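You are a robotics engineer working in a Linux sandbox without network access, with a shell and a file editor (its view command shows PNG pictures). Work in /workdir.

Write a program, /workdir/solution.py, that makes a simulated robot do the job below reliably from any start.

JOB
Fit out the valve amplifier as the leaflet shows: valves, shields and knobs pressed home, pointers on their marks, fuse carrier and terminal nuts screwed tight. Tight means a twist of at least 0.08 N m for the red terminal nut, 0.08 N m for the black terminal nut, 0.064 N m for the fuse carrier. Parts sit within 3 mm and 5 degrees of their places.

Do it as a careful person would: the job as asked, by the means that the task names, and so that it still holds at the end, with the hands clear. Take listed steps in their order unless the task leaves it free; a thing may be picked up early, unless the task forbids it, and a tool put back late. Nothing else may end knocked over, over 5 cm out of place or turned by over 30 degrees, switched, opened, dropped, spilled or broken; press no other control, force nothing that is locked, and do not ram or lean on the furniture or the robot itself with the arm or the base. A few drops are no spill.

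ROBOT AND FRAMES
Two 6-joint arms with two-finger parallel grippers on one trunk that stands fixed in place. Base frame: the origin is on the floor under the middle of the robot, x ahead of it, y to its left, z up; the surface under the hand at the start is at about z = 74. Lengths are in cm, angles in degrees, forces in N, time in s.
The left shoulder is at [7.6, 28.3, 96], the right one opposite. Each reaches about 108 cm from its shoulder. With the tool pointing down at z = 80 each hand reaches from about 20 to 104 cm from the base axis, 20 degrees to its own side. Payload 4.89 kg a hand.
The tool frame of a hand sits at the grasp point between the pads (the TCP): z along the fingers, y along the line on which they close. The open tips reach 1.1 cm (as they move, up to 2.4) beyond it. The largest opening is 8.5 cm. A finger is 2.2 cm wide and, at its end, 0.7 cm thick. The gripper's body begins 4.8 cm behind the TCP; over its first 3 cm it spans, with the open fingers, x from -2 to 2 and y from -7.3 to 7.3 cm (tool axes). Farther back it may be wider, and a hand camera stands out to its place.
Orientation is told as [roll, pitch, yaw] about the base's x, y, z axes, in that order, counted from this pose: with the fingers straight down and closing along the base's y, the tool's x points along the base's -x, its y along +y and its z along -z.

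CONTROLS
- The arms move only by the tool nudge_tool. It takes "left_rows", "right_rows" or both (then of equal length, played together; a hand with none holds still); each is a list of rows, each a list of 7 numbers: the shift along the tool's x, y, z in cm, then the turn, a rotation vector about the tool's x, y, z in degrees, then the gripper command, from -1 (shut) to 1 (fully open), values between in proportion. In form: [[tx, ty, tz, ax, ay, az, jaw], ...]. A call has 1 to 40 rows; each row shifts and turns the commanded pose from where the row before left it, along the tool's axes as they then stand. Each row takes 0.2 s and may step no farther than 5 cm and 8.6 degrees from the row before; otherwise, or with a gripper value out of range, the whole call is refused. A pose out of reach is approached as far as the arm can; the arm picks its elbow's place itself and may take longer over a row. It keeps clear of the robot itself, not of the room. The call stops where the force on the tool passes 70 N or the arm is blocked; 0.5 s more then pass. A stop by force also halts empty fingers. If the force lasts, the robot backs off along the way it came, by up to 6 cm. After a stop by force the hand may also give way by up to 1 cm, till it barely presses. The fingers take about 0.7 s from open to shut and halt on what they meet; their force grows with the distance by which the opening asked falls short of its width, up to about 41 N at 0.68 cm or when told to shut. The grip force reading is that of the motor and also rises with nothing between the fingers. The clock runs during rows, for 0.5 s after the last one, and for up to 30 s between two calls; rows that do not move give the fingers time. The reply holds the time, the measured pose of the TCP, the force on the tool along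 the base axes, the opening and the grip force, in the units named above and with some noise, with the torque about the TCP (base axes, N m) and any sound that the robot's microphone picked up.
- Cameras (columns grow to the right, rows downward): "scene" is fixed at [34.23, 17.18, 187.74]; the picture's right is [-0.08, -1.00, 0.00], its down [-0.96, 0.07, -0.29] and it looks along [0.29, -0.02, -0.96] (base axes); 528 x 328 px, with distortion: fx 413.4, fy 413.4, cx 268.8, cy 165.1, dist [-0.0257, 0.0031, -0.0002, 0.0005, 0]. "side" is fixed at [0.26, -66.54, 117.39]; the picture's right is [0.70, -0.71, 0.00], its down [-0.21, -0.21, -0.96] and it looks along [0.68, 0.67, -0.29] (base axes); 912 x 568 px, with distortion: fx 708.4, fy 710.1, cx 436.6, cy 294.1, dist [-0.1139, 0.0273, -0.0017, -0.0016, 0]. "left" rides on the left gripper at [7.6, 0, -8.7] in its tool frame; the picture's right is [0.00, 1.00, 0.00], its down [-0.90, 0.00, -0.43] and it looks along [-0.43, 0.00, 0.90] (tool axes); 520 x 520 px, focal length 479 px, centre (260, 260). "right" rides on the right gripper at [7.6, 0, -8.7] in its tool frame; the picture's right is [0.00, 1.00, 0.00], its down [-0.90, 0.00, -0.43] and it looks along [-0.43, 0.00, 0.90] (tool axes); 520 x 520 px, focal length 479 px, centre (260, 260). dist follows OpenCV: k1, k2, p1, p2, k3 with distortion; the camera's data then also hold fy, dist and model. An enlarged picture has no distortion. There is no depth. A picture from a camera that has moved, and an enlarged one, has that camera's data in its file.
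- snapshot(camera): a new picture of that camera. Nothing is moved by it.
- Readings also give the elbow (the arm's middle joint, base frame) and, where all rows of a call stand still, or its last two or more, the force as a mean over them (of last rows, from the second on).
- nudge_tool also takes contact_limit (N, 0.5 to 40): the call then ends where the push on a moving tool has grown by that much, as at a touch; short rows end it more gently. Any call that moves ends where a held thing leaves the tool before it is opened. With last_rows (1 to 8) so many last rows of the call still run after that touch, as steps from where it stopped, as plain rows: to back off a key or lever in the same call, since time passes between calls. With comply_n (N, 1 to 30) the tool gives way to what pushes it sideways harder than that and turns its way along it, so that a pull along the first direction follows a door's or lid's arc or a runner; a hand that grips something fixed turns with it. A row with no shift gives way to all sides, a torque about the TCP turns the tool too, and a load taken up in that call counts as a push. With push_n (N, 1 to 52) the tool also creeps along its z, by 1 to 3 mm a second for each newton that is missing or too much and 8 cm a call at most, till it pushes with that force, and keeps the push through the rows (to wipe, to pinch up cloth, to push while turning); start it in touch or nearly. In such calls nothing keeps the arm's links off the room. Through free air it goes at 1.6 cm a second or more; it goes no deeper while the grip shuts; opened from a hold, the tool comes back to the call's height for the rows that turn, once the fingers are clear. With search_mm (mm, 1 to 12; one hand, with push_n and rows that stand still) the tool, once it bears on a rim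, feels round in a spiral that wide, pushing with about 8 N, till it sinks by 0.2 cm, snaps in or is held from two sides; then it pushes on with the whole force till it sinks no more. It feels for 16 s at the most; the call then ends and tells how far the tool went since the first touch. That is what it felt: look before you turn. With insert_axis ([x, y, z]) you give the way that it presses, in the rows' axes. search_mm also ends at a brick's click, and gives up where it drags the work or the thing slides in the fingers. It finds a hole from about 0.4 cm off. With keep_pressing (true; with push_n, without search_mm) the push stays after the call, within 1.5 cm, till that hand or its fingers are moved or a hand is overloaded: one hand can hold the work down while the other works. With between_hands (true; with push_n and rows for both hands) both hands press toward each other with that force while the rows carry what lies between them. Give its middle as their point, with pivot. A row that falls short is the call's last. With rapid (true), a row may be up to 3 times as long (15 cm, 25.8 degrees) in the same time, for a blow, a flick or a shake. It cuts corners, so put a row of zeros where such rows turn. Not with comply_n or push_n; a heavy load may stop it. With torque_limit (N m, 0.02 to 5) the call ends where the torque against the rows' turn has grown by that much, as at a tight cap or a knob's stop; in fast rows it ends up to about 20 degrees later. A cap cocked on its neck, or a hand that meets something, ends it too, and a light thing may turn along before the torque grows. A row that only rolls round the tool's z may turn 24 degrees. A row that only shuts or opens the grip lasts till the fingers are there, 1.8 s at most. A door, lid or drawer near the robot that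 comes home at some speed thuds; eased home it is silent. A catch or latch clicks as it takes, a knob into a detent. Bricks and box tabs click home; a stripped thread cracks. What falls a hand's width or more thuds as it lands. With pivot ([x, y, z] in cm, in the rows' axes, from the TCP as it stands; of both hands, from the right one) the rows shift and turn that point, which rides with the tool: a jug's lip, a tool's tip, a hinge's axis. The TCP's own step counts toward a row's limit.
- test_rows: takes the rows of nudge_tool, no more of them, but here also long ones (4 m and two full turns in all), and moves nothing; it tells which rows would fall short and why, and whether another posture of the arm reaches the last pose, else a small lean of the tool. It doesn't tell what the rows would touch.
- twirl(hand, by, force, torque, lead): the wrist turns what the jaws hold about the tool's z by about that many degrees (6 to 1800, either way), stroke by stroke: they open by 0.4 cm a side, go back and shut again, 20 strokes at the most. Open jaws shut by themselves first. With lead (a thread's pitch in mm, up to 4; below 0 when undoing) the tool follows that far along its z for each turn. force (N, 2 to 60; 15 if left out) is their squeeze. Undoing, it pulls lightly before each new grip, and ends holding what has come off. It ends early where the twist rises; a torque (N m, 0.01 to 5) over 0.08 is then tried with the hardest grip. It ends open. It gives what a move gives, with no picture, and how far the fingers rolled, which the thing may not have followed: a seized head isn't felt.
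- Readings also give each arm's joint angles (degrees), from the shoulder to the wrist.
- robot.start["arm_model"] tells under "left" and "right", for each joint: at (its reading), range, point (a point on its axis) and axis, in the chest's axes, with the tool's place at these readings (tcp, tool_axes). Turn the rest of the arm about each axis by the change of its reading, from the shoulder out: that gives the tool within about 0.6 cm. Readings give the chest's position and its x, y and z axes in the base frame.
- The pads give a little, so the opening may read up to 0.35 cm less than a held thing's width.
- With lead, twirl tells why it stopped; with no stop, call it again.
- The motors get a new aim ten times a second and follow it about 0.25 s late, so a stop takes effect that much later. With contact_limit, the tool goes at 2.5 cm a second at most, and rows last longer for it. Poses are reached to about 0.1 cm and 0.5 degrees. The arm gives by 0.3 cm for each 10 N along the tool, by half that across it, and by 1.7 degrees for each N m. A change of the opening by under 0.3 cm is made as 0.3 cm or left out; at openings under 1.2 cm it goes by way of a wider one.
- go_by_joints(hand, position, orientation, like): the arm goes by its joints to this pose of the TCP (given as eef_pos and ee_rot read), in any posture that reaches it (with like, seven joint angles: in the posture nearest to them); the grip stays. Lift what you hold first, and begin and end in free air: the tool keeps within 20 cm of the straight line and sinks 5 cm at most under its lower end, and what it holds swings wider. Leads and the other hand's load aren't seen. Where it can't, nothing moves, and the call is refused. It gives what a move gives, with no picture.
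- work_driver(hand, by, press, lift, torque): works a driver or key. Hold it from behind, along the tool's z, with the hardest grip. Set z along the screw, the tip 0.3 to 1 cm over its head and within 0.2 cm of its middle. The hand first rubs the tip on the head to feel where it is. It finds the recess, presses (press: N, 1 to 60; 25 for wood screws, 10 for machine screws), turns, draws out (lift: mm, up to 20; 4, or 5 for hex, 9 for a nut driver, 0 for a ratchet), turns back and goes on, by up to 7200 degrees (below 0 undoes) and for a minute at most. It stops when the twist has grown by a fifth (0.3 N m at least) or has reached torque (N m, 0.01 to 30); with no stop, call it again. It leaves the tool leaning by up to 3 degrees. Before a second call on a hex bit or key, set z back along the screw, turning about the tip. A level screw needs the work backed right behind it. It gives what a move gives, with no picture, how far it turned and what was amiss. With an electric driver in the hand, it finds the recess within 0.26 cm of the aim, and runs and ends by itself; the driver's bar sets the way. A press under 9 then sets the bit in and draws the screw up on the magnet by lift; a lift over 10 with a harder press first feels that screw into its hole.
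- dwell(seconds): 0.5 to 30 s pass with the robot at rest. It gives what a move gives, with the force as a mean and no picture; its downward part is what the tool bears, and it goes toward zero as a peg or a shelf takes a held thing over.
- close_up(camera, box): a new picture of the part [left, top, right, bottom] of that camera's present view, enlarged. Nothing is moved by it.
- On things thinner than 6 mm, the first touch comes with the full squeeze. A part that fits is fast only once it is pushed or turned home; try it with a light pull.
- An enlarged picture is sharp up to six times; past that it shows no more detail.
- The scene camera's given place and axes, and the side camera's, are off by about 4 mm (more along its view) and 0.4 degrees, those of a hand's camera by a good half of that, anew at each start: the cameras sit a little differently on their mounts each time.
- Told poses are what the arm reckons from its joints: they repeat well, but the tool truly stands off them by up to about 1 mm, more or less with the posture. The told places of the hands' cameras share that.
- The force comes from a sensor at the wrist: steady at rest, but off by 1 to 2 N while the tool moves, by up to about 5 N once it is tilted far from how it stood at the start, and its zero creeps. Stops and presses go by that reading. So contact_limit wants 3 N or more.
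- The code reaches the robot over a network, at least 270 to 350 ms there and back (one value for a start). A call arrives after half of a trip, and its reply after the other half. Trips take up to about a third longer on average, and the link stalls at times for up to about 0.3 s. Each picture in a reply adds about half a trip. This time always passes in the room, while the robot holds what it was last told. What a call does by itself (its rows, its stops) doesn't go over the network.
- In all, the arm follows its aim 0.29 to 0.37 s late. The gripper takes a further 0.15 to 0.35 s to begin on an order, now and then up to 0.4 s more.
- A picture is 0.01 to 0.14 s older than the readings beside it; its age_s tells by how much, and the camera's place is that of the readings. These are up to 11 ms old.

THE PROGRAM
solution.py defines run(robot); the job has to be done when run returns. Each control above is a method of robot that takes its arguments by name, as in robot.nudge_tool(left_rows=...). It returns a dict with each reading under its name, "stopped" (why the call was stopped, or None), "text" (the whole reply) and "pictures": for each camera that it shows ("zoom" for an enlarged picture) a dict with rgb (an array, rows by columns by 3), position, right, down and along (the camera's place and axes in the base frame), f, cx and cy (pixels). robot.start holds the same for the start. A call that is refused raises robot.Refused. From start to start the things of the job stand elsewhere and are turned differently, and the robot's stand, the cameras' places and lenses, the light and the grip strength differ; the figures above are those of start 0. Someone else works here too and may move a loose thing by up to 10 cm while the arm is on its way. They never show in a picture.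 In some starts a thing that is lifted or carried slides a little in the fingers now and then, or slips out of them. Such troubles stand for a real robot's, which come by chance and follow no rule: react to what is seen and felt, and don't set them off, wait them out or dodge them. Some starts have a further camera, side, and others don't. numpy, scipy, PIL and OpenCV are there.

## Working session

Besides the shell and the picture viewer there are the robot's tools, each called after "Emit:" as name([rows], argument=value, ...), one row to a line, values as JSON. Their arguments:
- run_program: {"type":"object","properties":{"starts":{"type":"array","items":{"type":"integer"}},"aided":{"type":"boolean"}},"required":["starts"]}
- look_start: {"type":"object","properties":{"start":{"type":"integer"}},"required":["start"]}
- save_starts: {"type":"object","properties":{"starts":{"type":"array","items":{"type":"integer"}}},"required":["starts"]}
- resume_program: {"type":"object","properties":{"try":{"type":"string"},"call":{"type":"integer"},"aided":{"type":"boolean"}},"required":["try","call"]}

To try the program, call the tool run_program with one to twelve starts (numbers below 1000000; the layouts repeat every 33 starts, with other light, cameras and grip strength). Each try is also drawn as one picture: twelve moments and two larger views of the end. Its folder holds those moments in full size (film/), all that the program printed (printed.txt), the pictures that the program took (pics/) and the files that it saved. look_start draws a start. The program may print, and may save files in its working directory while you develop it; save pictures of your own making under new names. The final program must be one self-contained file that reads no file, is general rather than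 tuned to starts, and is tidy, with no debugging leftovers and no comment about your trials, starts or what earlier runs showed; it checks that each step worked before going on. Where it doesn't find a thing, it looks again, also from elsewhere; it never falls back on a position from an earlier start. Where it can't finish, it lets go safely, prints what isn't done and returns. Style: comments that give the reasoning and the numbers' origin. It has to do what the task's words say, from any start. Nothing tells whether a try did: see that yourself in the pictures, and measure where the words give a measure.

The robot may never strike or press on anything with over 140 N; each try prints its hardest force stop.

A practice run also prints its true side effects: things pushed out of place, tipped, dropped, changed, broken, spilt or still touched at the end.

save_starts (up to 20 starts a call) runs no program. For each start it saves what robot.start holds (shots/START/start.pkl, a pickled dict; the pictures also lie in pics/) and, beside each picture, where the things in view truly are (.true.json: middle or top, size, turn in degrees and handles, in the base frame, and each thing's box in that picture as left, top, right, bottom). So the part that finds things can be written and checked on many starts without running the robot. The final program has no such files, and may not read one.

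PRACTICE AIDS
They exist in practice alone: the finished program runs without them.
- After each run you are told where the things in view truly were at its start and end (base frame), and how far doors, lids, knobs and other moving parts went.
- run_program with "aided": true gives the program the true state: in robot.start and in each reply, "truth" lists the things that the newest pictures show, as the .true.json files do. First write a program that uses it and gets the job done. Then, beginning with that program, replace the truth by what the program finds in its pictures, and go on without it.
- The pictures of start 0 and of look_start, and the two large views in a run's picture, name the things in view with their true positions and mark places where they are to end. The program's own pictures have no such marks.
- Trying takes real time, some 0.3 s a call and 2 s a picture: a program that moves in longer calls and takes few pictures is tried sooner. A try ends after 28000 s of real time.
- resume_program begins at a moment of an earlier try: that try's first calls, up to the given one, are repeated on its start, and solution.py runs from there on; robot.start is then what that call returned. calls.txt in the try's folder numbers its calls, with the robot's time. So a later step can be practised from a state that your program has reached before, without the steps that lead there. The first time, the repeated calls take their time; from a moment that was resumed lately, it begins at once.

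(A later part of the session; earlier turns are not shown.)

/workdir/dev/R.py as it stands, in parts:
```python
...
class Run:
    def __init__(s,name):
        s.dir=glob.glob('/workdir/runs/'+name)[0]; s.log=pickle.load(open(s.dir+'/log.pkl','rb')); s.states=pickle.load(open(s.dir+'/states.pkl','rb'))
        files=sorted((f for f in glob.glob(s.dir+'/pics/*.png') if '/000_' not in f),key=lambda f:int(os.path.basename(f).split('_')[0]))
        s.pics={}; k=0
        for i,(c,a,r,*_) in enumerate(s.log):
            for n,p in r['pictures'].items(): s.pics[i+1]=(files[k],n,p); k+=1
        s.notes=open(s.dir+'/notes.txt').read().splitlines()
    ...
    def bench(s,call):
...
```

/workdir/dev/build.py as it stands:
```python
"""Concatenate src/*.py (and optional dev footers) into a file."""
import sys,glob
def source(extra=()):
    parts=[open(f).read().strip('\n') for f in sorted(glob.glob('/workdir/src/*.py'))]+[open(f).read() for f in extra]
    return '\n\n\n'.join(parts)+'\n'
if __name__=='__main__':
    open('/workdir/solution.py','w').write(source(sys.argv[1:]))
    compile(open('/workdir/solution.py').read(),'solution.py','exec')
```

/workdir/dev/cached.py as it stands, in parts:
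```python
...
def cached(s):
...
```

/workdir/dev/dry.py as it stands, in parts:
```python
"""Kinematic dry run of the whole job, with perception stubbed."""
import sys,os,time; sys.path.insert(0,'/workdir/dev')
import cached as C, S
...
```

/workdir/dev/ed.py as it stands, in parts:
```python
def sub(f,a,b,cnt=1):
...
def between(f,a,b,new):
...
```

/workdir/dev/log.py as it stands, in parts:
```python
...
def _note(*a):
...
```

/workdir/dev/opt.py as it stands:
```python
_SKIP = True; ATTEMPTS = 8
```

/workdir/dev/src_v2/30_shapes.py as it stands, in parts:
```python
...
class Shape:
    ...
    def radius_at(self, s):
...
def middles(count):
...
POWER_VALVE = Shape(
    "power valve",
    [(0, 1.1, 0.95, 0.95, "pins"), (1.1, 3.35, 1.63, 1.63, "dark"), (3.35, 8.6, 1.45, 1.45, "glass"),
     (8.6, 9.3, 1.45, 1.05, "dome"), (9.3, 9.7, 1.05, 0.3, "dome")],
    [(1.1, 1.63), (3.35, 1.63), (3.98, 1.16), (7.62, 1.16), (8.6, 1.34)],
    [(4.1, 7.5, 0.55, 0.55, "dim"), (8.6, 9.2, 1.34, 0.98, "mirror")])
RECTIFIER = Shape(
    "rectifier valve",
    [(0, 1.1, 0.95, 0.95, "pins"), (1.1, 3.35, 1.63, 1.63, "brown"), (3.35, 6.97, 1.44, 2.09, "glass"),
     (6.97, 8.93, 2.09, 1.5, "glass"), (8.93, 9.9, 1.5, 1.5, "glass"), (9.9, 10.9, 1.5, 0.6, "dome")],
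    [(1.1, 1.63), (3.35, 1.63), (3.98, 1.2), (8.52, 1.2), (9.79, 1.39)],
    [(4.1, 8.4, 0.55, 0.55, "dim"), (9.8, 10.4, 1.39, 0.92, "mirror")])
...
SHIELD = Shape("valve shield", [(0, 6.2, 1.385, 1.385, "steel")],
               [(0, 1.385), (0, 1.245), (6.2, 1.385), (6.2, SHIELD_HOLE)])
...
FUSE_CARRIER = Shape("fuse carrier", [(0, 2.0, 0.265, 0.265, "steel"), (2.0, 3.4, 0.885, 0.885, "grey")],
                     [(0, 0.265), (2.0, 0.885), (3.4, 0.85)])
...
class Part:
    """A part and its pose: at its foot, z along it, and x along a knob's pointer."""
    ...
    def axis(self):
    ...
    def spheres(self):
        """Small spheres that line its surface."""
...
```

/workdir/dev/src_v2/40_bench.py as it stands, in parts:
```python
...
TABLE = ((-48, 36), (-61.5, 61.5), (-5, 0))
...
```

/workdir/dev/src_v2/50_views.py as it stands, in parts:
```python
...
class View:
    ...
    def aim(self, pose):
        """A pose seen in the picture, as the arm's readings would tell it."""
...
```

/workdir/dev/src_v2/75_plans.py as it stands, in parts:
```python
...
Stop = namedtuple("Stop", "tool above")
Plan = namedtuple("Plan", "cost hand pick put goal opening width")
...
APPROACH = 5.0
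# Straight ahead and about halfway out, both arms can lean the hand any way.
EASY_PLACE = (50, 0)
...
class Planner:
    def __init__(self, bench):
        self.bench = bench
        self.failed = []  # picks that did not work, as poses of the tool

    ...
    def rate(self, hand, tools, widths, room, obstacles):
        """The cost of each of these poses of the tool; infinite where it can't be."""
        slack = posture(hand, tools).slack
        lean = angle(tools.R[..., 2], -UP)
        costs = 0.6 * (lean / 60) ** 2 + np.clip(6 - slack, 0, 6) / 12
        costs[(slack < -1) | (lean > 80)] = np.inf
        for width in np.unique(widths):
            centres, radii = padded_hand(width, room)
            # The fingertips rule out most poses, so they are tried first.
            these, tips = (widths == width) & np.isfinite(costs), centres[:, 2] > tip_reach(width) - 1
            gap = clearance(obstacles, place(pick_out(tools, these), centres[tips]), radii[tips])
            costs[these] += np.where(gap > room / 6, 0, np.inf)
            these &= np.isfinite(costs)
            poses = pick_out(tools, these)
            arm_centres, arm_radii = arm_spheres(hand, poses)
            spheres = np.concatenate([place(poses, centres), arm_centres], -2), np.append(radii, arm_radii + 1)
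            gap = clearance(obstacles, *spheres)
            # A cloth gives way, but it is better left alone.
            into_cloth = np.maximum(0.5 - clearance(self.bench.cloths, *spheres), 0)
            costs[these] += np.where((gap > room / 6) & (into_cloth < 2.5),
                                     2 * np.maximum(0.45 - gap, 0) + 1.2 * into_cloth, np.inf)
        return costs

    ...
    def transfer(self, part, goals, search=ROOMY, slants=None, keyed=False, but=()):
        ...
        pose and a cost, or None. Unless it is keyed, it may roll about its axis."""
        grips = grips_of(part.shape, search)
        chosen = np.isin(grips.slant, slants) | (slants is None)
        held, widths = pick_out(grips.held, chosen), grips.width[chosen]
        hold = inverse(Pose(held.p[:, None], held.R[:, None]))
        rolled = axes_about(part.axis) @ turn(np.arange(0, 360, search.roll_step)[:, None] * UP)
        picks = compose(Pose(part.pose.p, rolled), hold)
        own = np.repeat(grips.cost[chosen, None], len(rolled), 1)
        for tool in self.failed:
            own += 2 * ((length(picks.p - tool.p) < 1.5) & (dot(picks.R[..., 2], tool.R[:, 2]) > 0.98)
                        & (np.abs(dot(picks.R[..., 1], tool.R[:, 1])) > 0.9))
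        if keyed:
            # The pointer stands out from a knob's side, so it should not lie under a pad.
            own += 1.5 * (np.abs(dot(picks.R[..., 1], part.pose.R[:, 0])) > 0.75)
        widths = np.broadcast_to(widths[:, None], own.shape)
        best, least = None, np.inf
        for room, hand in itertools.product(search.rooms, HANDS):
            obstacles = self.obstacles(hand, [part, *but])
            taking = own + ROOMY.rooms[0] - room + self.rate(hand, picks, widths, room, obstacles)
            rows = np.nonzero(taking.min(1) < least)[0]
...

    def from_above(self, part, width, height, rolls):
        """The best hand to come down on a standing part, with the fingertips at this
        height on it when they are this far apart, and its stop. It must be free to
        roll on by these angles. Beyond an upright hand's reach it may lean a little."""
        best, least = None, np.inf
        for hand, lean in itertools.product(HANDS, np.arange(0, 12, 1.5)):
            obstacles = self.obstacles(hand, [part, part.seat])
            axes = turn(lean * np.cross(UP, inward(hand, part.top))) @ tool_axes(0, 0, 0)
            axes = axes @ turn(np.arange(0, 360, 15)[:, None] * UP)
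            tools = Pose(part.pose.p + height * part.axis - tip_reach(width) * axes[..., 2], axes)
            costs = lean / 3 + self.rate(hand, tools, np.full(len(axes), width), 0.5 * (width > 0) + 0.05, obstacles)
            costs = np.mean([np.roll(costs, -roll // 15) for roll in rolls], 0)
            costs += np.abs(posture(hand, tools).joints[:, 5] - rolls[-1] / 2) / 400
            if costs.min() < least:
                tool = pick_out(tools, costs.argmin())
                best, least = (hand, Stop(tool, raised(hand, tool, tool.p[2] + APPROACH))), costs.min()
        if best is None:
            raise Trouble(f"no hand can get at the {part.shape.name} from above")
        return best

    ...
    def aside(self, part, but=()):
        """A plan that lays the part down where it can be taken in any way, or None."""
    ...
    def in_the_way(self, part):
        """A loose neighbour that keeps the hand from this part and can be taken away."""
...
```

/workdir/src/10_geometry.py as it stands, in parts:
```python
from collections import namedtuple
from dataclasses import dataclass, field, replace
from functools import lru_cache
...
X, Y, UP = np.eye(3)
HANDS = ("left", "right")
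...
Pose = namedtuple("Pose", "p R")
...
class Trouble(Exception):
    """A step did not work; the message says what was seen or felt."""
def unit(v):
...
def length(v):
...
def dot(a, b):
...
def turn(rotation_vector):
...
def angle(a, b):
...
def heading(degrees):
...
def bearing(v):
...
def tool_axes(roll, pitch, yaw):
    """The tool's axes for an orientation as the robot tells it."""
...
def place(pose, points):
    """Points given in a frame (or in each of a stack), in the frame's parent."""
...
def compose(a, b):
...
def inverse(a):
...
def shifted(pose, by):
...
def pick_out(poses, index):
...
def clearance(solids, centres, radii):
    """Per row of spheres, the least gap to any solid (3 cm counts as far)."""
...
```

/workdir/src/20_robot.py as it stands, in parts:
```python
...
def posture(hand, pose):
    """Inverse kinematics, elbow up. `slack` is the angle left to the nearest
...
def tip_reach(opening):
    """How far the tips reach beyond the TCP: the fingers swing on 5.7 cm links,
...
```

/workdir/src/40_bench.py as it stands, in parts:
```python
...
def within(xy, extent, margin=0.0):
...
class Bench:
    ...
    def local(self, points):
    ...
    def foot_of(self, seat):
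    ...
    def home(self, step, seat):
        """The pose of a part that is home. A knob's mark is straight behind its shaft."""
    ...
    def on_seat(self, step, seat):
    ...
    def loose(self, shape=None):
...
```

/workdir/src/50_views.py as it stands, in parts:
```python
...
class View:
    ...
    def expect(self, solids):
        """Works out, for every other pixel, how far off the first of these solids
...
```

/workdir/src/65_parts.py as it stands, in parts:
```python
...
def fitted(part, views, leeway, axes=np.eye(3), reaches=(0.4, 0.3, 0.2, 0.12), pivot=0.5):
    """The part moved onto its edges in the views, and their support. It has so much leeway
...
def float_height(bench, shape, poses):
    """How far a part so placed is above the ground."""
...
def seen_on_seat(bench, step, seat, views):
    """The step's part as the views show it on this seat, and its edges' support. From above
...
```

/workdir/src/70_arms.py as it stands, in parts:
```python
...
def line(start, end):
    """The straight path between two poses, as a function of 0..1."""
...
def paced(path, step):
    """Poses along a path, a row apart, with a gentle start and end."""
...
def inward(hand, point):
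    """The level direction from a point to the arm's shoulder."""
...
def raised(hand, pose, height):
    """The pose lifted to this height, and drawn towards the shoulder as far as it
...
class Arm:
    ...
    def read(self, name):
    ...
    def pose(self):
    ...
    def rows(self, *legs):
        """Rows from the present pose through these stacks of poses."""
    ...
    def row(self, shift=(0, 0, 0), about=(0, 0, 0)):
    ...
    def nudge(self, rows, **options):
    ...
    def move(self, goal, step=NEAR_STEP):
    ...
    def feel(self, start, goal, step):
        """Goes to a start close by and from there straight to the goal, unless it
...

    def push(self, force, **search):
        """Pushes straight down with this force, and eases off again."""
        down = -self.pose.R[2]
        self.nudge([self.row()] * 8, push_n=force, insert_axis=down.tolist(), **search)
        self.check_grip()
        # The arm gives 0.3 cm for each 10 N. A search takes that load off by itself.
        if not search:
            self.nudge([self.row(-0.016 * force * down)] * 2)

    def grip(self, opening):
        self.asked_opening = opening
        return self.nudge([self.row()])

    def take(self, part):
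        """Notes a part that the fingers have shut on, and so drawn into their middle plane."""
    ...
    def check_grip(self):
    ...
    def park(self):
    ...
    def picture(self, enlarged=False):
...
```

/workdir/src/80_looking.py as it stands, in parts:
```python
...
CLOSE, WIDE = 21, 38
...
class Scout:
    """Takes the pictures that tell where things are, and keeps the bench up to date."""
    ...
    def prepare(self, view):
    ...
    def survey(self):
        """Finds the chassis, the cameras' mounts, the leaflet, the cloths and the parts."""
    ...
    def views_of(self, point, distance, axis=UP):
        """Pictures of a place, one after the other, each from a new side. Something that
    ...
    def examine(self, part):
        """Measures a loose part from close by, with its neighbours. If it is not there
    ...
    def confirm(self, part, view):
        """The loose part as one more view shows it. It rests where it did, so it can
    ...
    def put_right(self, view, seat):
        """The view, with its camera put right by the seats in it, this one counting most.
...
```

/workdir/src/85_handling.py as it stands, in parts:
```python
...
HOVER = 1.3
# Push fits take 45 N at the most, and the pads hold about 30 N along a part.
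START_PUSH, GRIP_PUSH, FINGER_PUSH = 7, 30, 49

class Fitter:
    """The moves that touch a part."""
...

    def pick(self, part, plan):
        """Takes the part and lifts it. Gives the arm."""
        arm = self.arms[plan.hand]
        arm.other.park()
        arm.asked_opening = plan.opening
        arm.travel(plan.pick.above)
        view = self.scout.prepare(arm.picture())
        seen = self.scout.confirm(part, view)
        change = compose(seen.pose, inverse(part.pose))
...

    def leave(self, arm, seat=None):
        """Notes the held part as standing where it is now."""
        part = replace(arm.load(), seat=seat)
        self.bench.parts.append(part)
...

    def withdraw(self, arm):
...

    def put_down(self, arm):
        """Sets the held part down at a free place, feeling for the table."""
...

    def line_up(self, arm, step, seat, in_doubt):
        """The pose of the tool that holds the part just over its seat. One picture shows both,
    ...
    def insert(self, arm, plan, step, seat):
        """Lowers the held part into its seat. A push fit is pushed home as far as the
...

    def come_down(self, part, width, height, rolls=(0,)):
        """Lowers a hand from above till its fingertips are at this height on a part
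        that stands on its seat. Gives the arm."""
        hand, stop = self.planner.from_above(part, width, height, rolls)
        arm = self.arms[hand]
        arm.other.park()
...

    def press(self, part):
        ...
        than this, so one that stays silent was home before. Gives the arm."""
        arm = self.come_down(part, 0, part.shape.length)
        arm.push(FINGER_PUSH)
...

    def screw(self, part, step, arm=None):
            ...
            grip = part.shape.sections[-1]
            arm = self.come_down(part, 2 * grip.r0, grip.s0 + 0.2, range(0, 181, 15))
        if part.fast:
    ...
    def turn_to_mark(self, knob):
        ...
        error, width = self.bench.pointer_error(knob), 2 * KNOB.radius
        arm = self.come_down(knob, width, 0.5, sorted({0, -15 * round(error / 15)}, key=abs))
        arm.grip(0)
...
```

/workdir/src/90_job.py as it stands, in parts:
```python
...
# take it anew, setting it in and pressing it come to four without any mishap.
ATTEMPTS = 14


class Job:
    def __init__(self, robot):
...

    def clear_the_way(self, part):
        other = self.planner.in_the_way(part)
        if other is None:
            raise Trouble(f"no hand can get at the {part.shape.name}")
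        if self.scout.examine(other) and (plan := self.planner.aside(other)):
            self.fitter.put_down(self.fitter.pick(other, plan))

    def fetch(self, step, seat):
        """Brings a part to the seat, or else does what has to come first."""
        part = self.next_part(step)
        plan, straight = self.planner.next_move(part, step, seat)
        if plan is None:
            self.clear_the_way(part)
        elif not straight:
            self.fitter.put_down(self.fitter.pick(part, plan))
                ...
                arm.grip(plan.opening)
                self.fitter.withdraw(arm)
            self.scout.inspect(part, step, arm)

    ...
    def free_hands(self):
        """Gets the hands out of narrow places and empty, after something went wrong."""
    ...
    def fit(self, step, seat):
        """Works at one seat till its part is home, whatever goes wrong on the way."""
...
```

```bash
cd /workdir && cat > /tmp/e4.py <<'EOF'
import sys; sys.path.insert(0,'/workdir/dev')
from ed import *
P='/workdir/src/75_plans.py'
between(P,"    def from_above(self","    def put_down(self",'''    def from_above(self, part, tips, width, rolls=(0,), closing=None):
        """The best hand to come down on a standing part, with the fingertips at this point when
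        they are this far apart, and its stop. It must be free to roll on by these angles, and should
        close along this direction. Beyond an upright hand's reach it may lean a little."""
        best, least = None, np.inf
        for hand, lean in itertools.product(HANDS, np.arange(0, 12, 1.5)):
            obstacles = self.obstacles(hand, [part, part.seat])
            axes = turn(lean * np.cross(UP, inward(hand, part.top))) @ tool_axes(0, 0, 0)
            axes = axes @ turn(np.arange(0, 360, 15)[:, None] * UP)
            tools = Pose(tips - tip_reach(width) * axes[..., 2], axes)
            costs = lean / 3 + self.rate(hand, tools, np.full(len(axes), width), 0.5 * (width > 0) + 0.05, obstacles)
            costs = np.mean([np.roll(costs, -roll // 15) for roll in rolls], 0)
            costs += np.abs(posture(hand, tools).joints[:, 5] - rolls[-1] / 2) / 400
            if closing is not None:
                costs += 3 * np.abs(dot(axes[..., 0], closing))
            if costs.min() < least:
                tool = pick_out(tools, costs.argmin())
                best, least = (hand, Stop(tool, raised(hand, tool, tool.p[2] + APPROACH))), costs.min()
        if best is None:
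            raise Trouble(f"no hand can get at the {part.shape.name} from above")
        return best

''')
H='/workdir/src/85_handling.py'
sub(H,'''    def come_down(self, part, width, height, rolls=(0,)):
        """Lowers a hand from above till its fingertips are at this height on a part
        that stands on its seat. Gives the arm."""
        hand, stop = self.planner.from_above(part, width, height, rolls)
''','''    def come_down(self, part, tips, width, **wishes):
        """Lowers a hand from above till its fingertips are at this point on a part
        that stands on its seat. Gives the arm."""
        hand, stop = self.planner.from_above(part, tips, width, **wishes)
''')
sub(H,"self.come_down(part, 0, part.shape.length)","self.come_down(part, part.top, 0)")
sub(H,"self.come_down(part, 2 * grip.r0, grip.s0 + 0.2, range(0, 181, 15))","self.come_down(part, part.pose.p + (grip.s0 + 0.2) * UP, 2 * grip.r0, rolls=range(0, 181, 15))")
sub(H,"self.come_down(knob, width, 0.5, sorted({0, -15 * round(error / 15)}, key=abs))","self.come_down(knob, knob.pose.p + 0.5 * UP, width, rolls=(0, -15 * round(error / 15)))")
EOF
python /tmp/e4.py; cat > dev/e10.py <<'EOF'
# experiment: plain pushes, stereo, regrip
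_K = [0]
def _lean(job, part, step, tag):
    sc, b = job.scout, job.bench
    views = []
    for v in itertools.islice(sc.views_of(part.middle, CLOSE), 3):
        v = sc.put_right(v, part.seat); v.expect(b.obstacles(but=[part])); views.append(v)
    seen, e = seen_on_seat(b, step, part.seat, views)
    seen, e = fitted(seen, views, [0.2, 0.2, 0.3, .1, .1, .01])
    _note(f"X LEAN {tag} {np.degrees(seen.axis[:2]).round(1)} foot {seen.pose.p - b.home(step, part.seat).p} edges {e:.2f}")
    part.pose = seen.pose
def _insert(self, arm, plan, step, seat):
    snaps, travel = self.link.snaps, step.rim - step.home - step.thread
    arm.travel(raised(arm.hand, plan.put.tool, plan.put.tool.p[2] + travel + HOVER))
    for attempt in range(3):
        start = self.line_up(arm, step, seat, True)
        lean = angle(start.R[:, 2], -UP); u = unit(start.R[:, 2] * [1, 1, 0]) if lean > 5 else X
        sunk = lambda: start.p[2] - arm.pose.p[2] - HOVER
        say = lambda tag: f"{tag}:{sunk():.2f}({dot(arm.pose.p - start.p, u):+.2f},{dot(arm.pose.p - start.p, np.cross(UP, u)):+.2f})" + "S" * (self.link.snaps > snaps)
        arm.feel(start, shifted(start, -(HOVER + travel + 0.3) * UP), 0.2 if travel < 3 else 0.3)
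        out = [say("feel")]
        for force in (6, 10, 15)[:1 if step.thread else 3]:
            if sunk() < travel - 0.2 and self.link.snaps == snaps:
                arm.push(force); out.append(say(force))
        if sunk() < 0.15:
            arm.push(7, search_mm=4); out.append(say("search"))
        self.variant = None
        if step.shape.large and step.shape is not SHIELD and lean > 10:
            _K[0] += 1; self.variant = "AB"[_K[0] % 2]; self.u = u
        if not step.thread and self.variant != "A" and self.link.snaps == snaps and sunk() > 0.15:
            arm.push(30); out.append(say(30))
        _note(f"X {step.shape.name} L{lean:.0f} travel {travel:.2f} {self.variant}", *out)
        if self.link.snaps > snaps or sunk() > 0.15:
            part = self.leave(arm, seat)
            part.fast = self.link.snaps > snaps and not step.thread
            return part
        arm.move(start)
    raise Trouble("no way in")
Fitter.insert = _insert
_fetch = Job.fetch
def _fetch2(self, step, seat):
    self.fitter.variant = None
    _fetch(self, step, seat)
    part, f = self.bench.on_seat(step, seat), self.fitter
    if part and f.variant:
        _lean(self, part, step, f.variant + "1" + "S" * part.fast)
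        snaps, height, width = self.link.snaps, 6.3 if step.shape is POWER_VALVE else 6.3, 2.9 if step.shape is POWER_VALVE else 4.18
        if step.shape is RECTIFIER: height, width = 8.9, 3.0
        foot = self.bench.foot_of(seat) + (part.pose.p[2] - self.bench.foot_of(seat)[2]) * UP
        tilt = angle(part.axis, UP)
        closing = unit(part.axis * [1, 1, 0]) if tilt > 1 else f.u
        arm = f.come_down(part, (part.pose.p + height * part.axis) if part.fast else foot + height * UP, width, closing=closing)
        arm.grip(0); out = [f"w {arm.opening:.2f} F {arm.read('ft_force')}"]
        if part.fast and tilt > 1:
            R = turn(tilt * unit(np.cross(part.axis, UP))); about = foot + 0.6 * UP; p0 = arm.pose
            goal = Pose(about + R @ (p0.p - about), p0.R)
            arm.nudge(arm.rows(paced(line(p0, goal), 0.06)), contact_limit=6)
            out.append(f"moved {arm.pose.p - p0.p} of {goal.p - p0.p} F {arm.read('ft_force')} T {arm.read('torque')}")
        z = arm.pose.p[2]; arm.push(30); out.append(f"down {z - arm.pose.p[2]:.2f} snap {self.link.snaps > snaps}")
        _note("X REGRIP", *out)
        part.fast = part.fast or self.link.snaps > snaps
        arm.grip(width + 1.1); f.withdraw(arm)
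        _lean(self, part, step, f.variant + "2")
Job.fetch = _fetch2
LEAN_TOLERANCE = 9
EOF
python dev/build.py dev/opt.py dev/e10.py dev/log.py; cat dev/dry.py | head -60
```

```text
"""Kinematic dry run of the whole job, with perception stubbed."""
import sys,os,time; sys.path.insert(0,'/workdir/dev')
import cached as C, S
from fake import Fake
G=S.__dict__; globals().update({k:v for k,v in G.items() if not k.startswith('__')})
class F(Fake):
    width=0; job=None
    def nudge_tool(s,**kw):
        r=super().nudge_tool(**kw); r['stopped']=None; r['heard']='snap' if 'push_n' in kw else ''
        for h in HANDS:
            if h+'_rows' in kw and r[h+'_grip_width']<.01: r[h+'_grip_width']=s.width
        return r
    def twirl(s,hand,**k):
        s.r=dict(s.r); s.r[hand+'_grip_width']=2.9; s.r['stopped']='torque'; s.r['fingers rolled']=10; s.r['t']+=160; return s.r
G['measured']=lambda b,p,v:(Part(p.shape,shifted(p.pose,UP*max(0,-float_height(b,p.shape,stack([p.pose]))[0]))),.8); G['way_up_is_clear']=lambda *a:True; G['in_hand']=lambda h,v:h
G['seen_on_seat']=lambda b,st,seat,v:Part(st.shape,b.home(st,seat)); G['merit']=lambda *a:0
Scout.confirm=lambda s,p,v:p
def prep(s,v): v.depth=np.full((260,260),np.inf); return v
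Scout.prepare=prep; Scout.put_right=lambda s,v,*a:prep(s,v); G['fitted']=lambda p,*a,**k:(p,0)
pick=Fitter.pick
def pk(s,part,plan): os.environ.get("V") and print("  pick",part.shape.name,s.bench.local(part.middle),part.axis,plan.hand,round(plan.cost,1),plan.width); s.arms['left'].link.robot.width=plan.width; return pick(s,part,plan)
Fitter.pick=pk
ti=Trouble.__init__
def tr(s,*a): ti(s,*a); print('   TROUBLE',*a,[f.name for f in __import__('traceback').extract_stack()][-6:-1])
Trouble.__init__=tr
for s in map(int,sys.argv[1:]):
    t0=time.time(); r=F(s,G); b=C.cached(s); job=Job(r); job.bench.__dict__.update(b.__dict__); job.scout.survey=lambda:None
    try: job.work(); job.finish()
    except Trouble as t: print('STOP',t)
    print(s,'left',len(job.to_do),'robot time',r.r['t'],'cpu',round(time.time()-t0),flush=True)
```

```bash
cd /workdir && cat dev/r1.py dev/cached.py dev/cl2.py; python - <<'EOF'
import sys; sys.path.insert(0,'/workdir/dev')
from ed import *
P='/workdir/src/75_plans.py'
sub(P,'''            gap = clearance(obstacles, place(pick_out(tools, these), centres[tips]), radii[tips])
            costs[these] += np.where(gap > room / 6, 0, np.inf)
''','''            spheres = place(pick_out(tools, these), centres[tips]), radii[tips]
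            # A cloth that lies at the fingertips would be pinched and carried along.
            costs[these] += np.where((clearance(obstacles, *spheres) > room / 6)
                                     & (clearance(self.bench.cloths, *spheres) > CLOTH_ROOM), 0, np.inf)
''')
sub(P,"            # A cloth gives way, but it is better left alone.","            # To the rest of the hand a cloth gives way, but it is better left alone.")
sub(P,"# Straight ahead and about","# A cloth's outline is measured to about half a centimetre, and a pad is 0.7 cm thick.\nCLOTH_ROOM = 0.2\n# Straight ahead and about")
sub(P,'''        for tool in self.failed:
            own += 2 * ((length(picks.p - tool.p) < 1.5) & (dot(picks.R[..., 2], tool.R[:, 2]) > 0.98)
                        & (np.abs(dot(picks.R[..., 1], tool.R[:, 1])) > 0.9))
''','')
sub(P,'''        costs[(slack < -1) | (lean > 80)] = np.inf
''','''        costs[(slack < -1) | (lean > 80)] = np.inf
        for tool in self.failed:
            costs += 1.5 * ((length(tools.p - tool.p) < 1.5) & (dot(tools.R[..., 2], tool.R[:, 2]) > 0.98)
                            & (np.abs(dot(tools.R[..., 1], tool.R[:, 1])) > 0.9))
''')
sub(P,"self.failed = []  # picks that did not work, as poses of the tool","self.failed = []  # poses of the tool in which something did not work")
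EOF
```

```text
from cached import *
def desc(p,part):
    held=compose(inverse(p.pick.tool),part.pose); tipz=tip_reach(p.width)
    return f"{p.hand[0]}{slant(p)} c{p.cost:.1f} w{p.width:.1f}/{p.opening-p.width:.1f} s{-dot(held.p-(tipz-1)*UP,held.R[:,2]):.1f}"+(' ALONG' if angle(p.pick.above.p-p.pick.tool.p,UP)>20 else '')+(' LEAN%.0f'%angle(p.goal.R[:,2],UP) if 1<angle(p.goal.R[:,2],UP)<20 else '')
for s in map(int,sys.argv[1:]):
    b=cached(s); P=Planner(b); out=[]; t0=time.time()
    for step in STEPS:
        for seat in step.seats:
            loose=[p for p in b.loose() if p.shape is step.shape]
            if not loose: out.append('MISSING'); continue
            part=min(loose,key=lambda p:b.local(p.middle)[1]*np.sign(step.seats[-1].y-step.seats[0].y))
            txt=step.shape.name[:3]
            for k in range(4):
                plan=P.onto_seat(part,step,seat)
                if plan: txt+=' '+desc(plan,part); part.pose=b.home(step,seat); part.seat=seat; break
                who=part; plan=P.aside(part)
                if not plan:
                    who=P.in_the_way(part)
                    if not who: txt+=' STUCK %s'%b.local(part.middle); b.parts.remove(part); break
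                    plan=P.aside(who); txt+=' CLEAR '+who.shape.name
                txt+=' ASIDE '+desc(plan,who); who.pose=plan.goal
            if any(a in txt for a in('STUCK','CLEAR','/0.2','/0.5','ALONG','LEAN')) or max(float(a[1:]) for a in txt.split() if a[0]=='c')>2.9 or os.environ.get('ALL'): out.append(txt.replace('/1.1',''))
    print(s,round(time.time()-t0),' | '.join(out))
from lab import *
def cached(s):
    d=pickle.load(open(f'/workdir/dev/cache/{s}.pkl','rb')); b=Bench(Pose(*d['frame'])); b.leaflet=Pose(*d['leaflet'])
    b.parts=[Part(SH[n],Pose(*p)) for n,p in d['parts']]; b.cloths=[Heap(b.frame,c,f) for c,f in d['cloths']]
    b.mounts={h:Pose(*m) for h,m in d['mounts'].items()}
    for p in b.parts:
        t=min((t for t in truths(s) if t['name']==p.shape.name),key=lambda t:length(p.middle-t['centre']))
        a=p.axis
        if p.shape.length<2:
            a=np.cos(np.radians(t['tilt']))*UP+np.sin(np.radians(t['tilt']))*(heading(t['yaw']+90.) if t['tilt']>60 else heading(180.))
        elif t['tilt']>45: a=np.cos(np.radians(t['tilt']))*UP+np.sin(np.radians(t['tilt']))*unit(a*[1,1,0])
        else: a=UP
        p.pose=Pose(np.array(t['centre'])+[0,0,.03]-a*p.shape.length/2,axes_about(a,heading(t['yaw']+90.)))
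    return b
def slant(p):
    h = compose(inverse(p.put.tool), p.goal).R[:, 2]
    return "ends" if abs(h[1]) > .7 else round(float(np.degrees(np.arctan2(-h[0], -h[2]))))
from cached import *
for s in range(33):
    b=cached(s); out=[]
    for p in b.parts:
        g=clearance(b.cloths,*p.spheres())
        if g<2.2: out.append(f'{p.shape.name} {g:.1f} {p.middle}')
    if out: print(s,len(b.cloths),' | '.join(out))
```

```bash
cd /workdir/dev && (python r1.py 0 2 4 5 6 11 12 16 > /tmp/a.txt & python r1.py 18 19 25 27 30 31 > /tmp/b.txt; wait; cat /tmp/a.txt /tmp/b.txt); python cl2.py | cut -c1-200
```

```text
0 9 fus l45 c3.0 w1.8/0.6 s3.6
2 6 
4 7 pow STUCK [ -8.   -46.13   1.69]
5 9 fus ASIDE l90 c0.9 w0.5/0.5 s0.6 l60 c1.9 w1.8 s2.5 | pow ASIDE l-90 c2.2 w2.9/0.6 s4.8 ALONG l30 c0.9 w2.9 s5.7
6 6 pow ASIDE l90 c2.1 w2.9/0.6 s4.8 ALONG r45 c1.0 w2.9 s6.2
11 6 pow r60 c3.2 w3.3/0.6 s1.5 | pow ASIDE r75 c3.5 w3.3/0.2 s2.0 ALONG r30 c0.9 w2.9 s5.7
12 5 val r60 c4.0 w2.8 s3.2
16 4 pow l60 c4.1 w2.9/0.6 s7.5
18 10 fus l60 c4.6 w1.8 s2.7 | val r60 c3.2 w2.8/0.6 s2.3
19 5 rec l30 c4.5 w3.1 s9.8
25 5 
27 6 pow l60 c3.0 w2.9 s6.8
30 7 rec r60 c3.0 w3.1/0.6 s10.1
31 4 pow l60 c4.8 w2.9 s6.9
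0 2 fuse carrier 0.6 [62.6  47.4  74.93]
2 2 valve shield 0.3 [ 89.5  -54.4   75.93] | power valve -0.5 [ 80.1  -55.6   75.93]
4 2 power valve -0.5 [ 65.   -48.2   75.63]
5 2 power valve -0.0 [ 77.1  -53.4   76.13]
6 2 power valve 0.4 [ 85.5  -43.2   76.23]
10 2 power valve 1.4 [ 61.6  -38.5   76.13]
11 2 power valve -0.1 [ 83.5  -58.    75.63]
12 2 valve shield -0.4 [ 77.1  -56.    75.83]
13 2 valve shield 1.0 [ 76.   -51.    75.43]
16 2 rectifier valve -0.1 [83.2  47.5  75.93] | power valve -0.3 [ 76.3  -45.2   75.93]
18 2 valve shield 0.8 [ 79.1  -40.4   75.43] | power valve 0.3 [ 85.8  -37.1   76.33]
19 2 power valve -0.4 [ 86.1  -57.5   75.63]
25 2 power valve -0.7 [73.4  36.2  75.63] | power valve -0.5 [ 78.9  -54.2   76.23]
26 2 power valve 1.2 [ 65.8  -47.4   76.23]
27 2 power valve -0.1 [84.   38.9  75.63]
30 2 power valve 0.3 [ 76.9  -49.8   75.63] | power valve 0.9 [ 74.1  -46.    75.63]
31 2 power valve -1.0 [ 66.9  -52.9   75.63]
32 2 valve shield 1.8 [ 66.5  -53.3   76.13] | power valve 2.2 [ 72.2  -50.8   76.43]
```

```bash
cd /workdir && cat > /tmp/e5.py <<'EOF'
import sys; sys.path.insert(0,'/workdir/dev')
from ed import *
P='/workdir/src/75_plans.py'
sub(P,"def from_above(self, part, tips, width, rolls=(0,), closing=None):","def from_above(self, part, tips, width, room, rolls=(0,), closing=None):")
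sub(P,"np.full(len(axes), width), 0.5 * (width > 0) + 0.05, obstacles)","np.full(len(axes), width), room, obstacles)")
sub(P,'''        """The best hand to come down on a standing part, with''','''        """The best hand to come down on a part, with''')
open(P,'a').write('''
    def way_out(self, part):
        """A plan to draw a part over its ground to where it can be taken, or None. The fingertips
        bear on its top; if it lies they sit astride its thickest stretch, so that it can't roll."""
        s = middles(20) * part.shape.length
        s = np.average(s, weights=[part.shape.radius_at(a) ** 4 for a in s])
        radius, lies = part.shape.radius_at(s), abs(part.axis[2]) < 0.5
        if not lies and not part.shape.stubby:
            return None
        tips = part.pose.p + s * part.axis + 0.75 * radius * UP if lies else part.middle + part.shape.length / 2 * UP
        width = round(1.3 * radius, 1) * lies
        hand, stop = self.from_above(part, tips, width, 0.05, closing=np.cross(part.axis, UP))
        obstacles, (centres, radii) = self.obstacles(hand, [part]), part.spheres()
        start, plans = part.pose, []
        for distance, way in itertools.product((4, 8), heading(bearing(part.axis) + np.arange(0, 360, 45))):
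            shifts = np.linspace(0, distance, 9)[:, None] * way
            gaps = clearance(obstacles + self.bench.cloths, centres + 0.2 * UP + shifts[:, None], radii)
            path = Pose(start.p + shifts, np.tile(start.R, (9, 1, 1)))
            tools = Pose(stop.tool.p + shifts, np.tile(stop.tool.R, (9, 1, 1)))
            if (gaps.min() > min(gaps[0], 0) - 0.1 and np.ptp(float_height(self.bench, part.shape, path)) < 0.2
                    and within(self.bench.local(part.middle + shifts[-1]), TABLE, -part.shape.length / 2)
                    and np.isfinite(self.rate(hand, tools, np.full(9, width), 0.05, obstacles)).all()):
                part.pose = pick_out(path, -1)
                if onward := self.aside(part):
                    plans.append(Plan(onward.cost + distance / 10, hand, stop, None, part.pose, width, width))
                part.pose = start
        return min(plans, key=lambda plan: plan.cost, default=None)
''')
H='/workdir/src/85_handling.py'
between(H,"    def pick(self, part, plan):","    def leave(self",'''    def approach(self, part, plan):
        """Lowers the hand onto a loose part, after a last look at it. Gives the arm,
        the pose from which it came down, and the part's pose in the tool frame."""
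        arm = self.arms[plan.hand]
        arm.other.park()
        arm.asked_opening = plan.opening
        arm.travel(plan.pick.above)
        view = self.scout.prepare(arm.picture())
        seen = self.scout.confirm(part, view)
        change = compose(seen.pose, inverse(part.pose))
        tool, above = (view.aim(compose(change, pose)) for pose in plan.pick)
        part.pose = seen.pose
        if arm.feel(above, tool, 0.4):
            # Just short of the goal it is only the ground under the fingertips.
            if length(arm.pose.p - tool.p) > 0.35:
                self.planner.failed.append(plan.pick.tool)
                arm.move(above)
                raise Trouble(f"the hand met something on its way to the {part.shape.name}")
            arm.move(shifted(arm.pose, 0.3 * unit(above.p - tool.p)))
        return arm, above, compose(inverse(arm.pose), view.aim(part.pose))

    def pick(self, part, plan):
        """Takes the part and lifts it. Gives the arm."""
        arm, above, pose = self.approach(part, plan)
        arm.grip(0)
        # The opening may read up to 0.35 cm less than the width.
        if not -0.4 < (opening := arm.opening) - plan.width < 0.25:
            self.planner.failed.append(plan.pick.tool)
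            arm.grip(plan.opening)
            arm.move(above)
            raise Trouble(f"the fingers shut to {opening:.1f} cm on the {part.shape.name}")
        arm.take(Part(part.shape, pose))
        self.bench.parts.remove(part)
        arm.move(above)
        return arm

    def draw_out(self, part, plan):
        """Draws a part over its ground with a light push of the fingertips."""
        by = plan.goal.p - part.pose.p
        arm = self.approach(part, plan)[0]
        arm.push(DRAW_PUSH, by)
        part.pose = shifted(part.pose, by)
        self.withdraw(arm)

''')
sub(H,"START_PUSH, GRIP_PUSH, FINGER_PUSH = 7, 30, 49","DRAW_PUSH, START_PUSH, GRIP_PUSH, FINGER_PUSH = 5, 7, 30, 49")
sub(H,"self.planner.from_above(part, tips, width, **wishes)","self.planner.from_above(part, tips, width, 0.55 if width else 0.05, **wishes)")
A='/workdir/src/70_arms.py'
between(A,"    def push(self, force, **search):","    def grip(self",'''    def push(self, force, along=np.zeros(3), **search):
        """Pushes straight down with this force, moves along so far with it, and eases off again."""
        down = -self.pose.R[2]
        self.nudge([self.row(along @ self.pose.R / 8)] * 8, push_n=force, insert_axis=down.tolist(), **search)
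        self.check_grip()
        # The arm gives 0.3 cm for each 10 N. A search takes that load off by itself.
        if not search:
            self.nudge([self.row(-0.016 * force * down)] * 2)

''')
J='/workdir/src/90_job.py'
between(J,"    def clear_the_way(self","    def fetch(self",'''    def clear_the_way(self, part):
        """Frees a part that no hand can take well, by drawing it out or by taking a neighbour
        away. Tells whether either can be done."""
        if plan := self.planner.way_out(part):
            self.fitter.draw_out(part, plan)
        elif other := self.planner.in_the_way(part):
            if self.scout.examine(other) and (aside := self.planner.aside(other)):
                self.fitter.put_down(self.fitter.pick(other, aside))
        return bool(plan or other)

''')
sub(J,'''        if plan is None:
            self.clear_the_way(part)
        elif not straight:''','''        if (plan is None or plan.cost > POOR_PLAN) and self.clear_the_way(part):
            return
        if plan is None:
            raise Trouble(f"no hand can get at the {part.shape.name}")
        if not straight:''')
sub(J,"ATTEMPTS = 14\n","ATTEMPTS = 14\n# Plans cost about 1 with room to spare, and this much with the hand deep in a cloth or after two failures.\nPOOR_PLAN = 4.5\n")
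sub(J,'''                self.fitter.withdraw(arm)
            if arm.held:''','''                with suppress(Trouble):
                    self.fitter.withdraw(arm)
            if arm.held:''')
sub('/workdir/src/10_geometry.py',"from dataclasses import","from contextlib import suppress\nfrom dataclasses import")
EOF
python /tmp/e5.py; cd dev; cat > wo.py <<'EOF'
from cached import *
for s in map(int,sys.argv[1:]):
    b=cached(s); P=Planner(b)
    for p in b.parts:
        if clearance(b.cloths,*p.spheres())<0.7 or p.shape is FUSE_CARRIER:
            t=time.time(); a=P.aside(p)
            try: w=P.way_out(p)
            except Trouble as e: w=str(e)
            print(s,p.shape.name,b.local(p.middle),p.axis,'aside',a and round(a.cost,1),'out',w if w is None or isinstance(w,str) else (w.hand,round(w.cost,1),w.goal.p-p.pose.p),'%.0fs'%(time.time()-t))
EOF
python wo.py 4 16 31 19 12
```

```text
4 power valve [ -8.   -46.13   1.69] [ 1.    0.01 -0.03] aside None out ('right', np.float64(1.3), array([-8.  , -0.07,  0.  ])) 7s
4 fuse carrier [-7.23 36.57  1.79] [0.95 0.31 0.  ] aside 2.4 out ('left', np.float64(1.3), array([-1.26,  3.8 ,  0.  ])) 4s
16 rectifier valve [ 5.04 49.56  2.04] [0.99 0.1  0.07] aside 0.9 out ('left', np.float64(1.1), array([3.98, 0.4 , 0.  ])) 9s
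16 power valve [ -1.81 -43.14   2.04] [-0.67  0.74  0.09] aside 0.4 out None 1s
16 fuse carrier [-7.14 26.66  1.84] [-0.62 -0.79  0.  ] aside 2.0 out ('left', np.float64(1.3), array([-2.47, -3.14,  0.  ])) 5s
31 power valve [-11.14 -45.91   1.65] [ 0.88 -0.48 -0.03] aside 0.5 out ('right', np.float64(0.7), array([-3.51,  1.92,  0.  ])) 2s
31 fuse carrier [-14.38  38.79   1.75] [-0.84  0.54  0.  ] aside 0.9 out ('left', np.float64(1.3), array([-3.9 , -0.87,  0.  ])) 6s
19 power valve [  8.07 -45.54   1.6 ] [ 0.98 -0.21 -0.05] aside 0.3 out ('right', np.float64(0.7), array([ 3.91, -0.84,  0.  ])) 3s
19 fuse carrier [-16.58  36.58   1.7 ] [ 0.46 -0.89  0.  ] aside 0.9 out ('left', np.float64(1.3), array([ 1.83, -3.56,  0.  ])) 8s
12 valve shield [ -5.89 -44.08   1.93] [ 0.44 -0.89 -0.12] aside 0.6 out ('right', np.float64(1.0), array([-3.79,  1.27,  0.  ])) 2s
12 fuse carrier [-10.3   39.82   1.83] [ 0.9  -0.43  0.  ] aside 0.9 out ('left', np.float64(1.3), array([3.76, 1.35, 0.  ])) 4s
```

```bash
cd /workdir && cat > /tmp/e6.py <<'EOF'
import sys; sys.path.insert(0,'/workdir/dev')
from ed import *
P='/workdir/src/75_plans.py'
sub(P,'''        if best is None:
            raise Trouble(f"no hand can get at the {part.shape.name} from above")
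        return best
''','''        return best
''')
sub(P,"        best, least = None, np.inf\n        for hand, lean in","        best, least = (None, None), np.inf\n        for hand, lean in")
sub(P,'''        if not lies and not part.shape.stubby:
            return None
        tips =''','''        tips =''')
sub(P,'''closing=np.cross(part.axis, UP))
''','''closing=np.cross(part.axis, UP))
        if hand is None or not (lies or part.shape.stubby):
            return None
''')
H='/workdir/src/85_handling.py'
sub(H,'''**wishes)
        arm = self.arms[hand]
''','''**wishes)
        if hand is None:
            raise Trouble(f"no hand can get at the {part.shape.name} from above")
        arm = self.arms[hand]
''')
EOF
python /tmp/e6.py; cat >> dev/e10.py <<'EOF'
_survey = Scout.survey
def _work2(self):
    self.scout.survey()
    for k, shape in enumerate((FUSE_CARRIER, POWER_VALVE, SHIELD)):
        lying = [p for p in self.bench.loose(shape) if abs(p.axis[2]) < 0.5]
        lying.sort(key=lambda p: clearance(self.bench.cloths, *p.spheres()))
        try:
            if lying and self.scout.examine(part := lying[0]) and (plan := self.planner.way_out(part)):
                p0, a0 = part.middle, part.axis
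                self.fitter.draw_out(part, plan); want = part.middle - p0
                ok = self.scout.examine(part)
                _note(f"X DRAW {shape.name} axis {a0} want {want} got {part.middle - p0} turned {angle(a0, part.axis):.0f} found {ok}")
        except Trouble:
            self.free_hands()
    while self.to_do:
        self.fit(*self.to_do[0]); self.to_do.pop(0)
Job.work = _work2
EOF
sed -i "s/G\['in_hand'\]=lambda h,v:h/G['in_hand']=lambda h,v:(h,.8); G['bareness']=lambda *a:0/; s/lambda b,st,seat,v:Part(st.shape,b.home(st,seat))/lambda b,st,seat,v:(Part(st.shape,b.home(st,seat)),.8)/" dev/dry.py
python - <<'EOF'
import sys; sys.path.insert(0,'/workdir/dev')
from ed import *
H='/workdir/src/85_handling.py'
between(H,"    def insert(self","    def come_down(self",'''    def insert(self, arm, plan, step, seat):
        """Lowers the held part into its seat. A push fit is pushed home as far as the
        grip can, and a threaded part is set on its thread. Gives the part."""
        snaps, travel = self.link.snaps, step.rim - step.home - step.thread
        arm.travel(raised(arm.hand, plan.put.tool, plan.put.tool.p[2] + travel + HOVER))
        for attempt in range(3):
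            start = self.line_up(arm, step, seat, attempt > 0)
            arm.feel(start, shifted(start, -(HOVER + travel + 0.3) * UP), 0.2 if travel < 3 else 0.3)
            arm.push(START_PUSH if step.thread else GRIP_PUSH)
            if self.link.snaps > snaps or start.p[2] - arm.pose.p[2] > HOVER + 0.3:
                part = self.leave(arm, seat)
                part.fast = self.link.snaps > snaps and not step.thread
                return part
            arm.move(start)
        raise Trouble(f"the {step.shape.name} does not find its way onto the {seat.name}")

''')
EOF
cat dev/fake.py | head -50; cd dev; python dry.py 4 16
```

```text
"""A kinematic stand-in for the robot (no physics, blank pictures)."""
import pickle, numpy as np
from scipy.spatial.transform import Rotation
class Fake:
    class Refused(Exception): pass
    def __init__(s,start,G):
        s.start=pickle.load(open(f'/workdir/shots/{start}/start.pkl','rb')); s.G=G
        s.r={k:v for k,v in s.start.items() if k!='pictures'}; s.r['pictures']={}
    def nudge_tool(s,**kw):
        G=s.G
        for h in G['HANDS']:
            rows=kw.get(h+'_rows')
            if not rows: continue
            p=np.array(s.r[h+'_eef_pos']); R=G['tool_axes'](*s.r[h+'_ee_rot'])
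            assert len(rows)<=40
            for r in rows:
                assert np.linalg.norm(r[:3])<=5 and (np.linalg.norm(r[3:6])<=8.6 or np.linalg.norm(r[3:5])<1e-6),r
                p=p+R@r[:3]; R=R@G['turn'](np.array(r[3:6]))
            s.r=dict(s.r); s.r[h+'_eef_pos']=p; s.r[h+'_ee_rot']=Rotation.from_matrix(R@np.diag([-1,1,-1.])).as_euler('xyz',degrees=True)
            s.r[h+'_grip_width']=(r[6]+1)*4.25; s.r['t']=round(s.r['t']+0.2*len(rows)+0.9,1)
        return s.r
    def close_up(s,camera,box): return {"pictures":{"zoom":s.snapshot(camera)["pictures"][camera]},"stopped":None}
    def snapshot(s,camera):
        G=s.G; pic=dict(s.start['pictures'][camera])
        if camera in G['HANDS']:
            c=G['compose'](G['Pose'](np.array(s.r[camera+'_eef_pos']),G['tool_axes'](*s.r[camera+'_ee_rot'])),G['CAMERA'])
            pic.update(position=c.p,right=c.R[:,0],down=c.R[:,1],along=c.R[:,2])
        return {'pictures':{camera:pic},'stopped':None}
4 left 0 robot time 1214.5 cpu 20
16 left 0 robot time 1184.7 cpu 13
```

```bash
cd /workdir && python dev/build.py dev/opt.py dev/e10.py dev/log.py && sed -i "s/s.pics\[i+1\]=(files\[k\],n,p)/s.pics[i+1]=(files[k],a.get('camera',n),p)/" dev/R.py
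```

```text
(no output)
```

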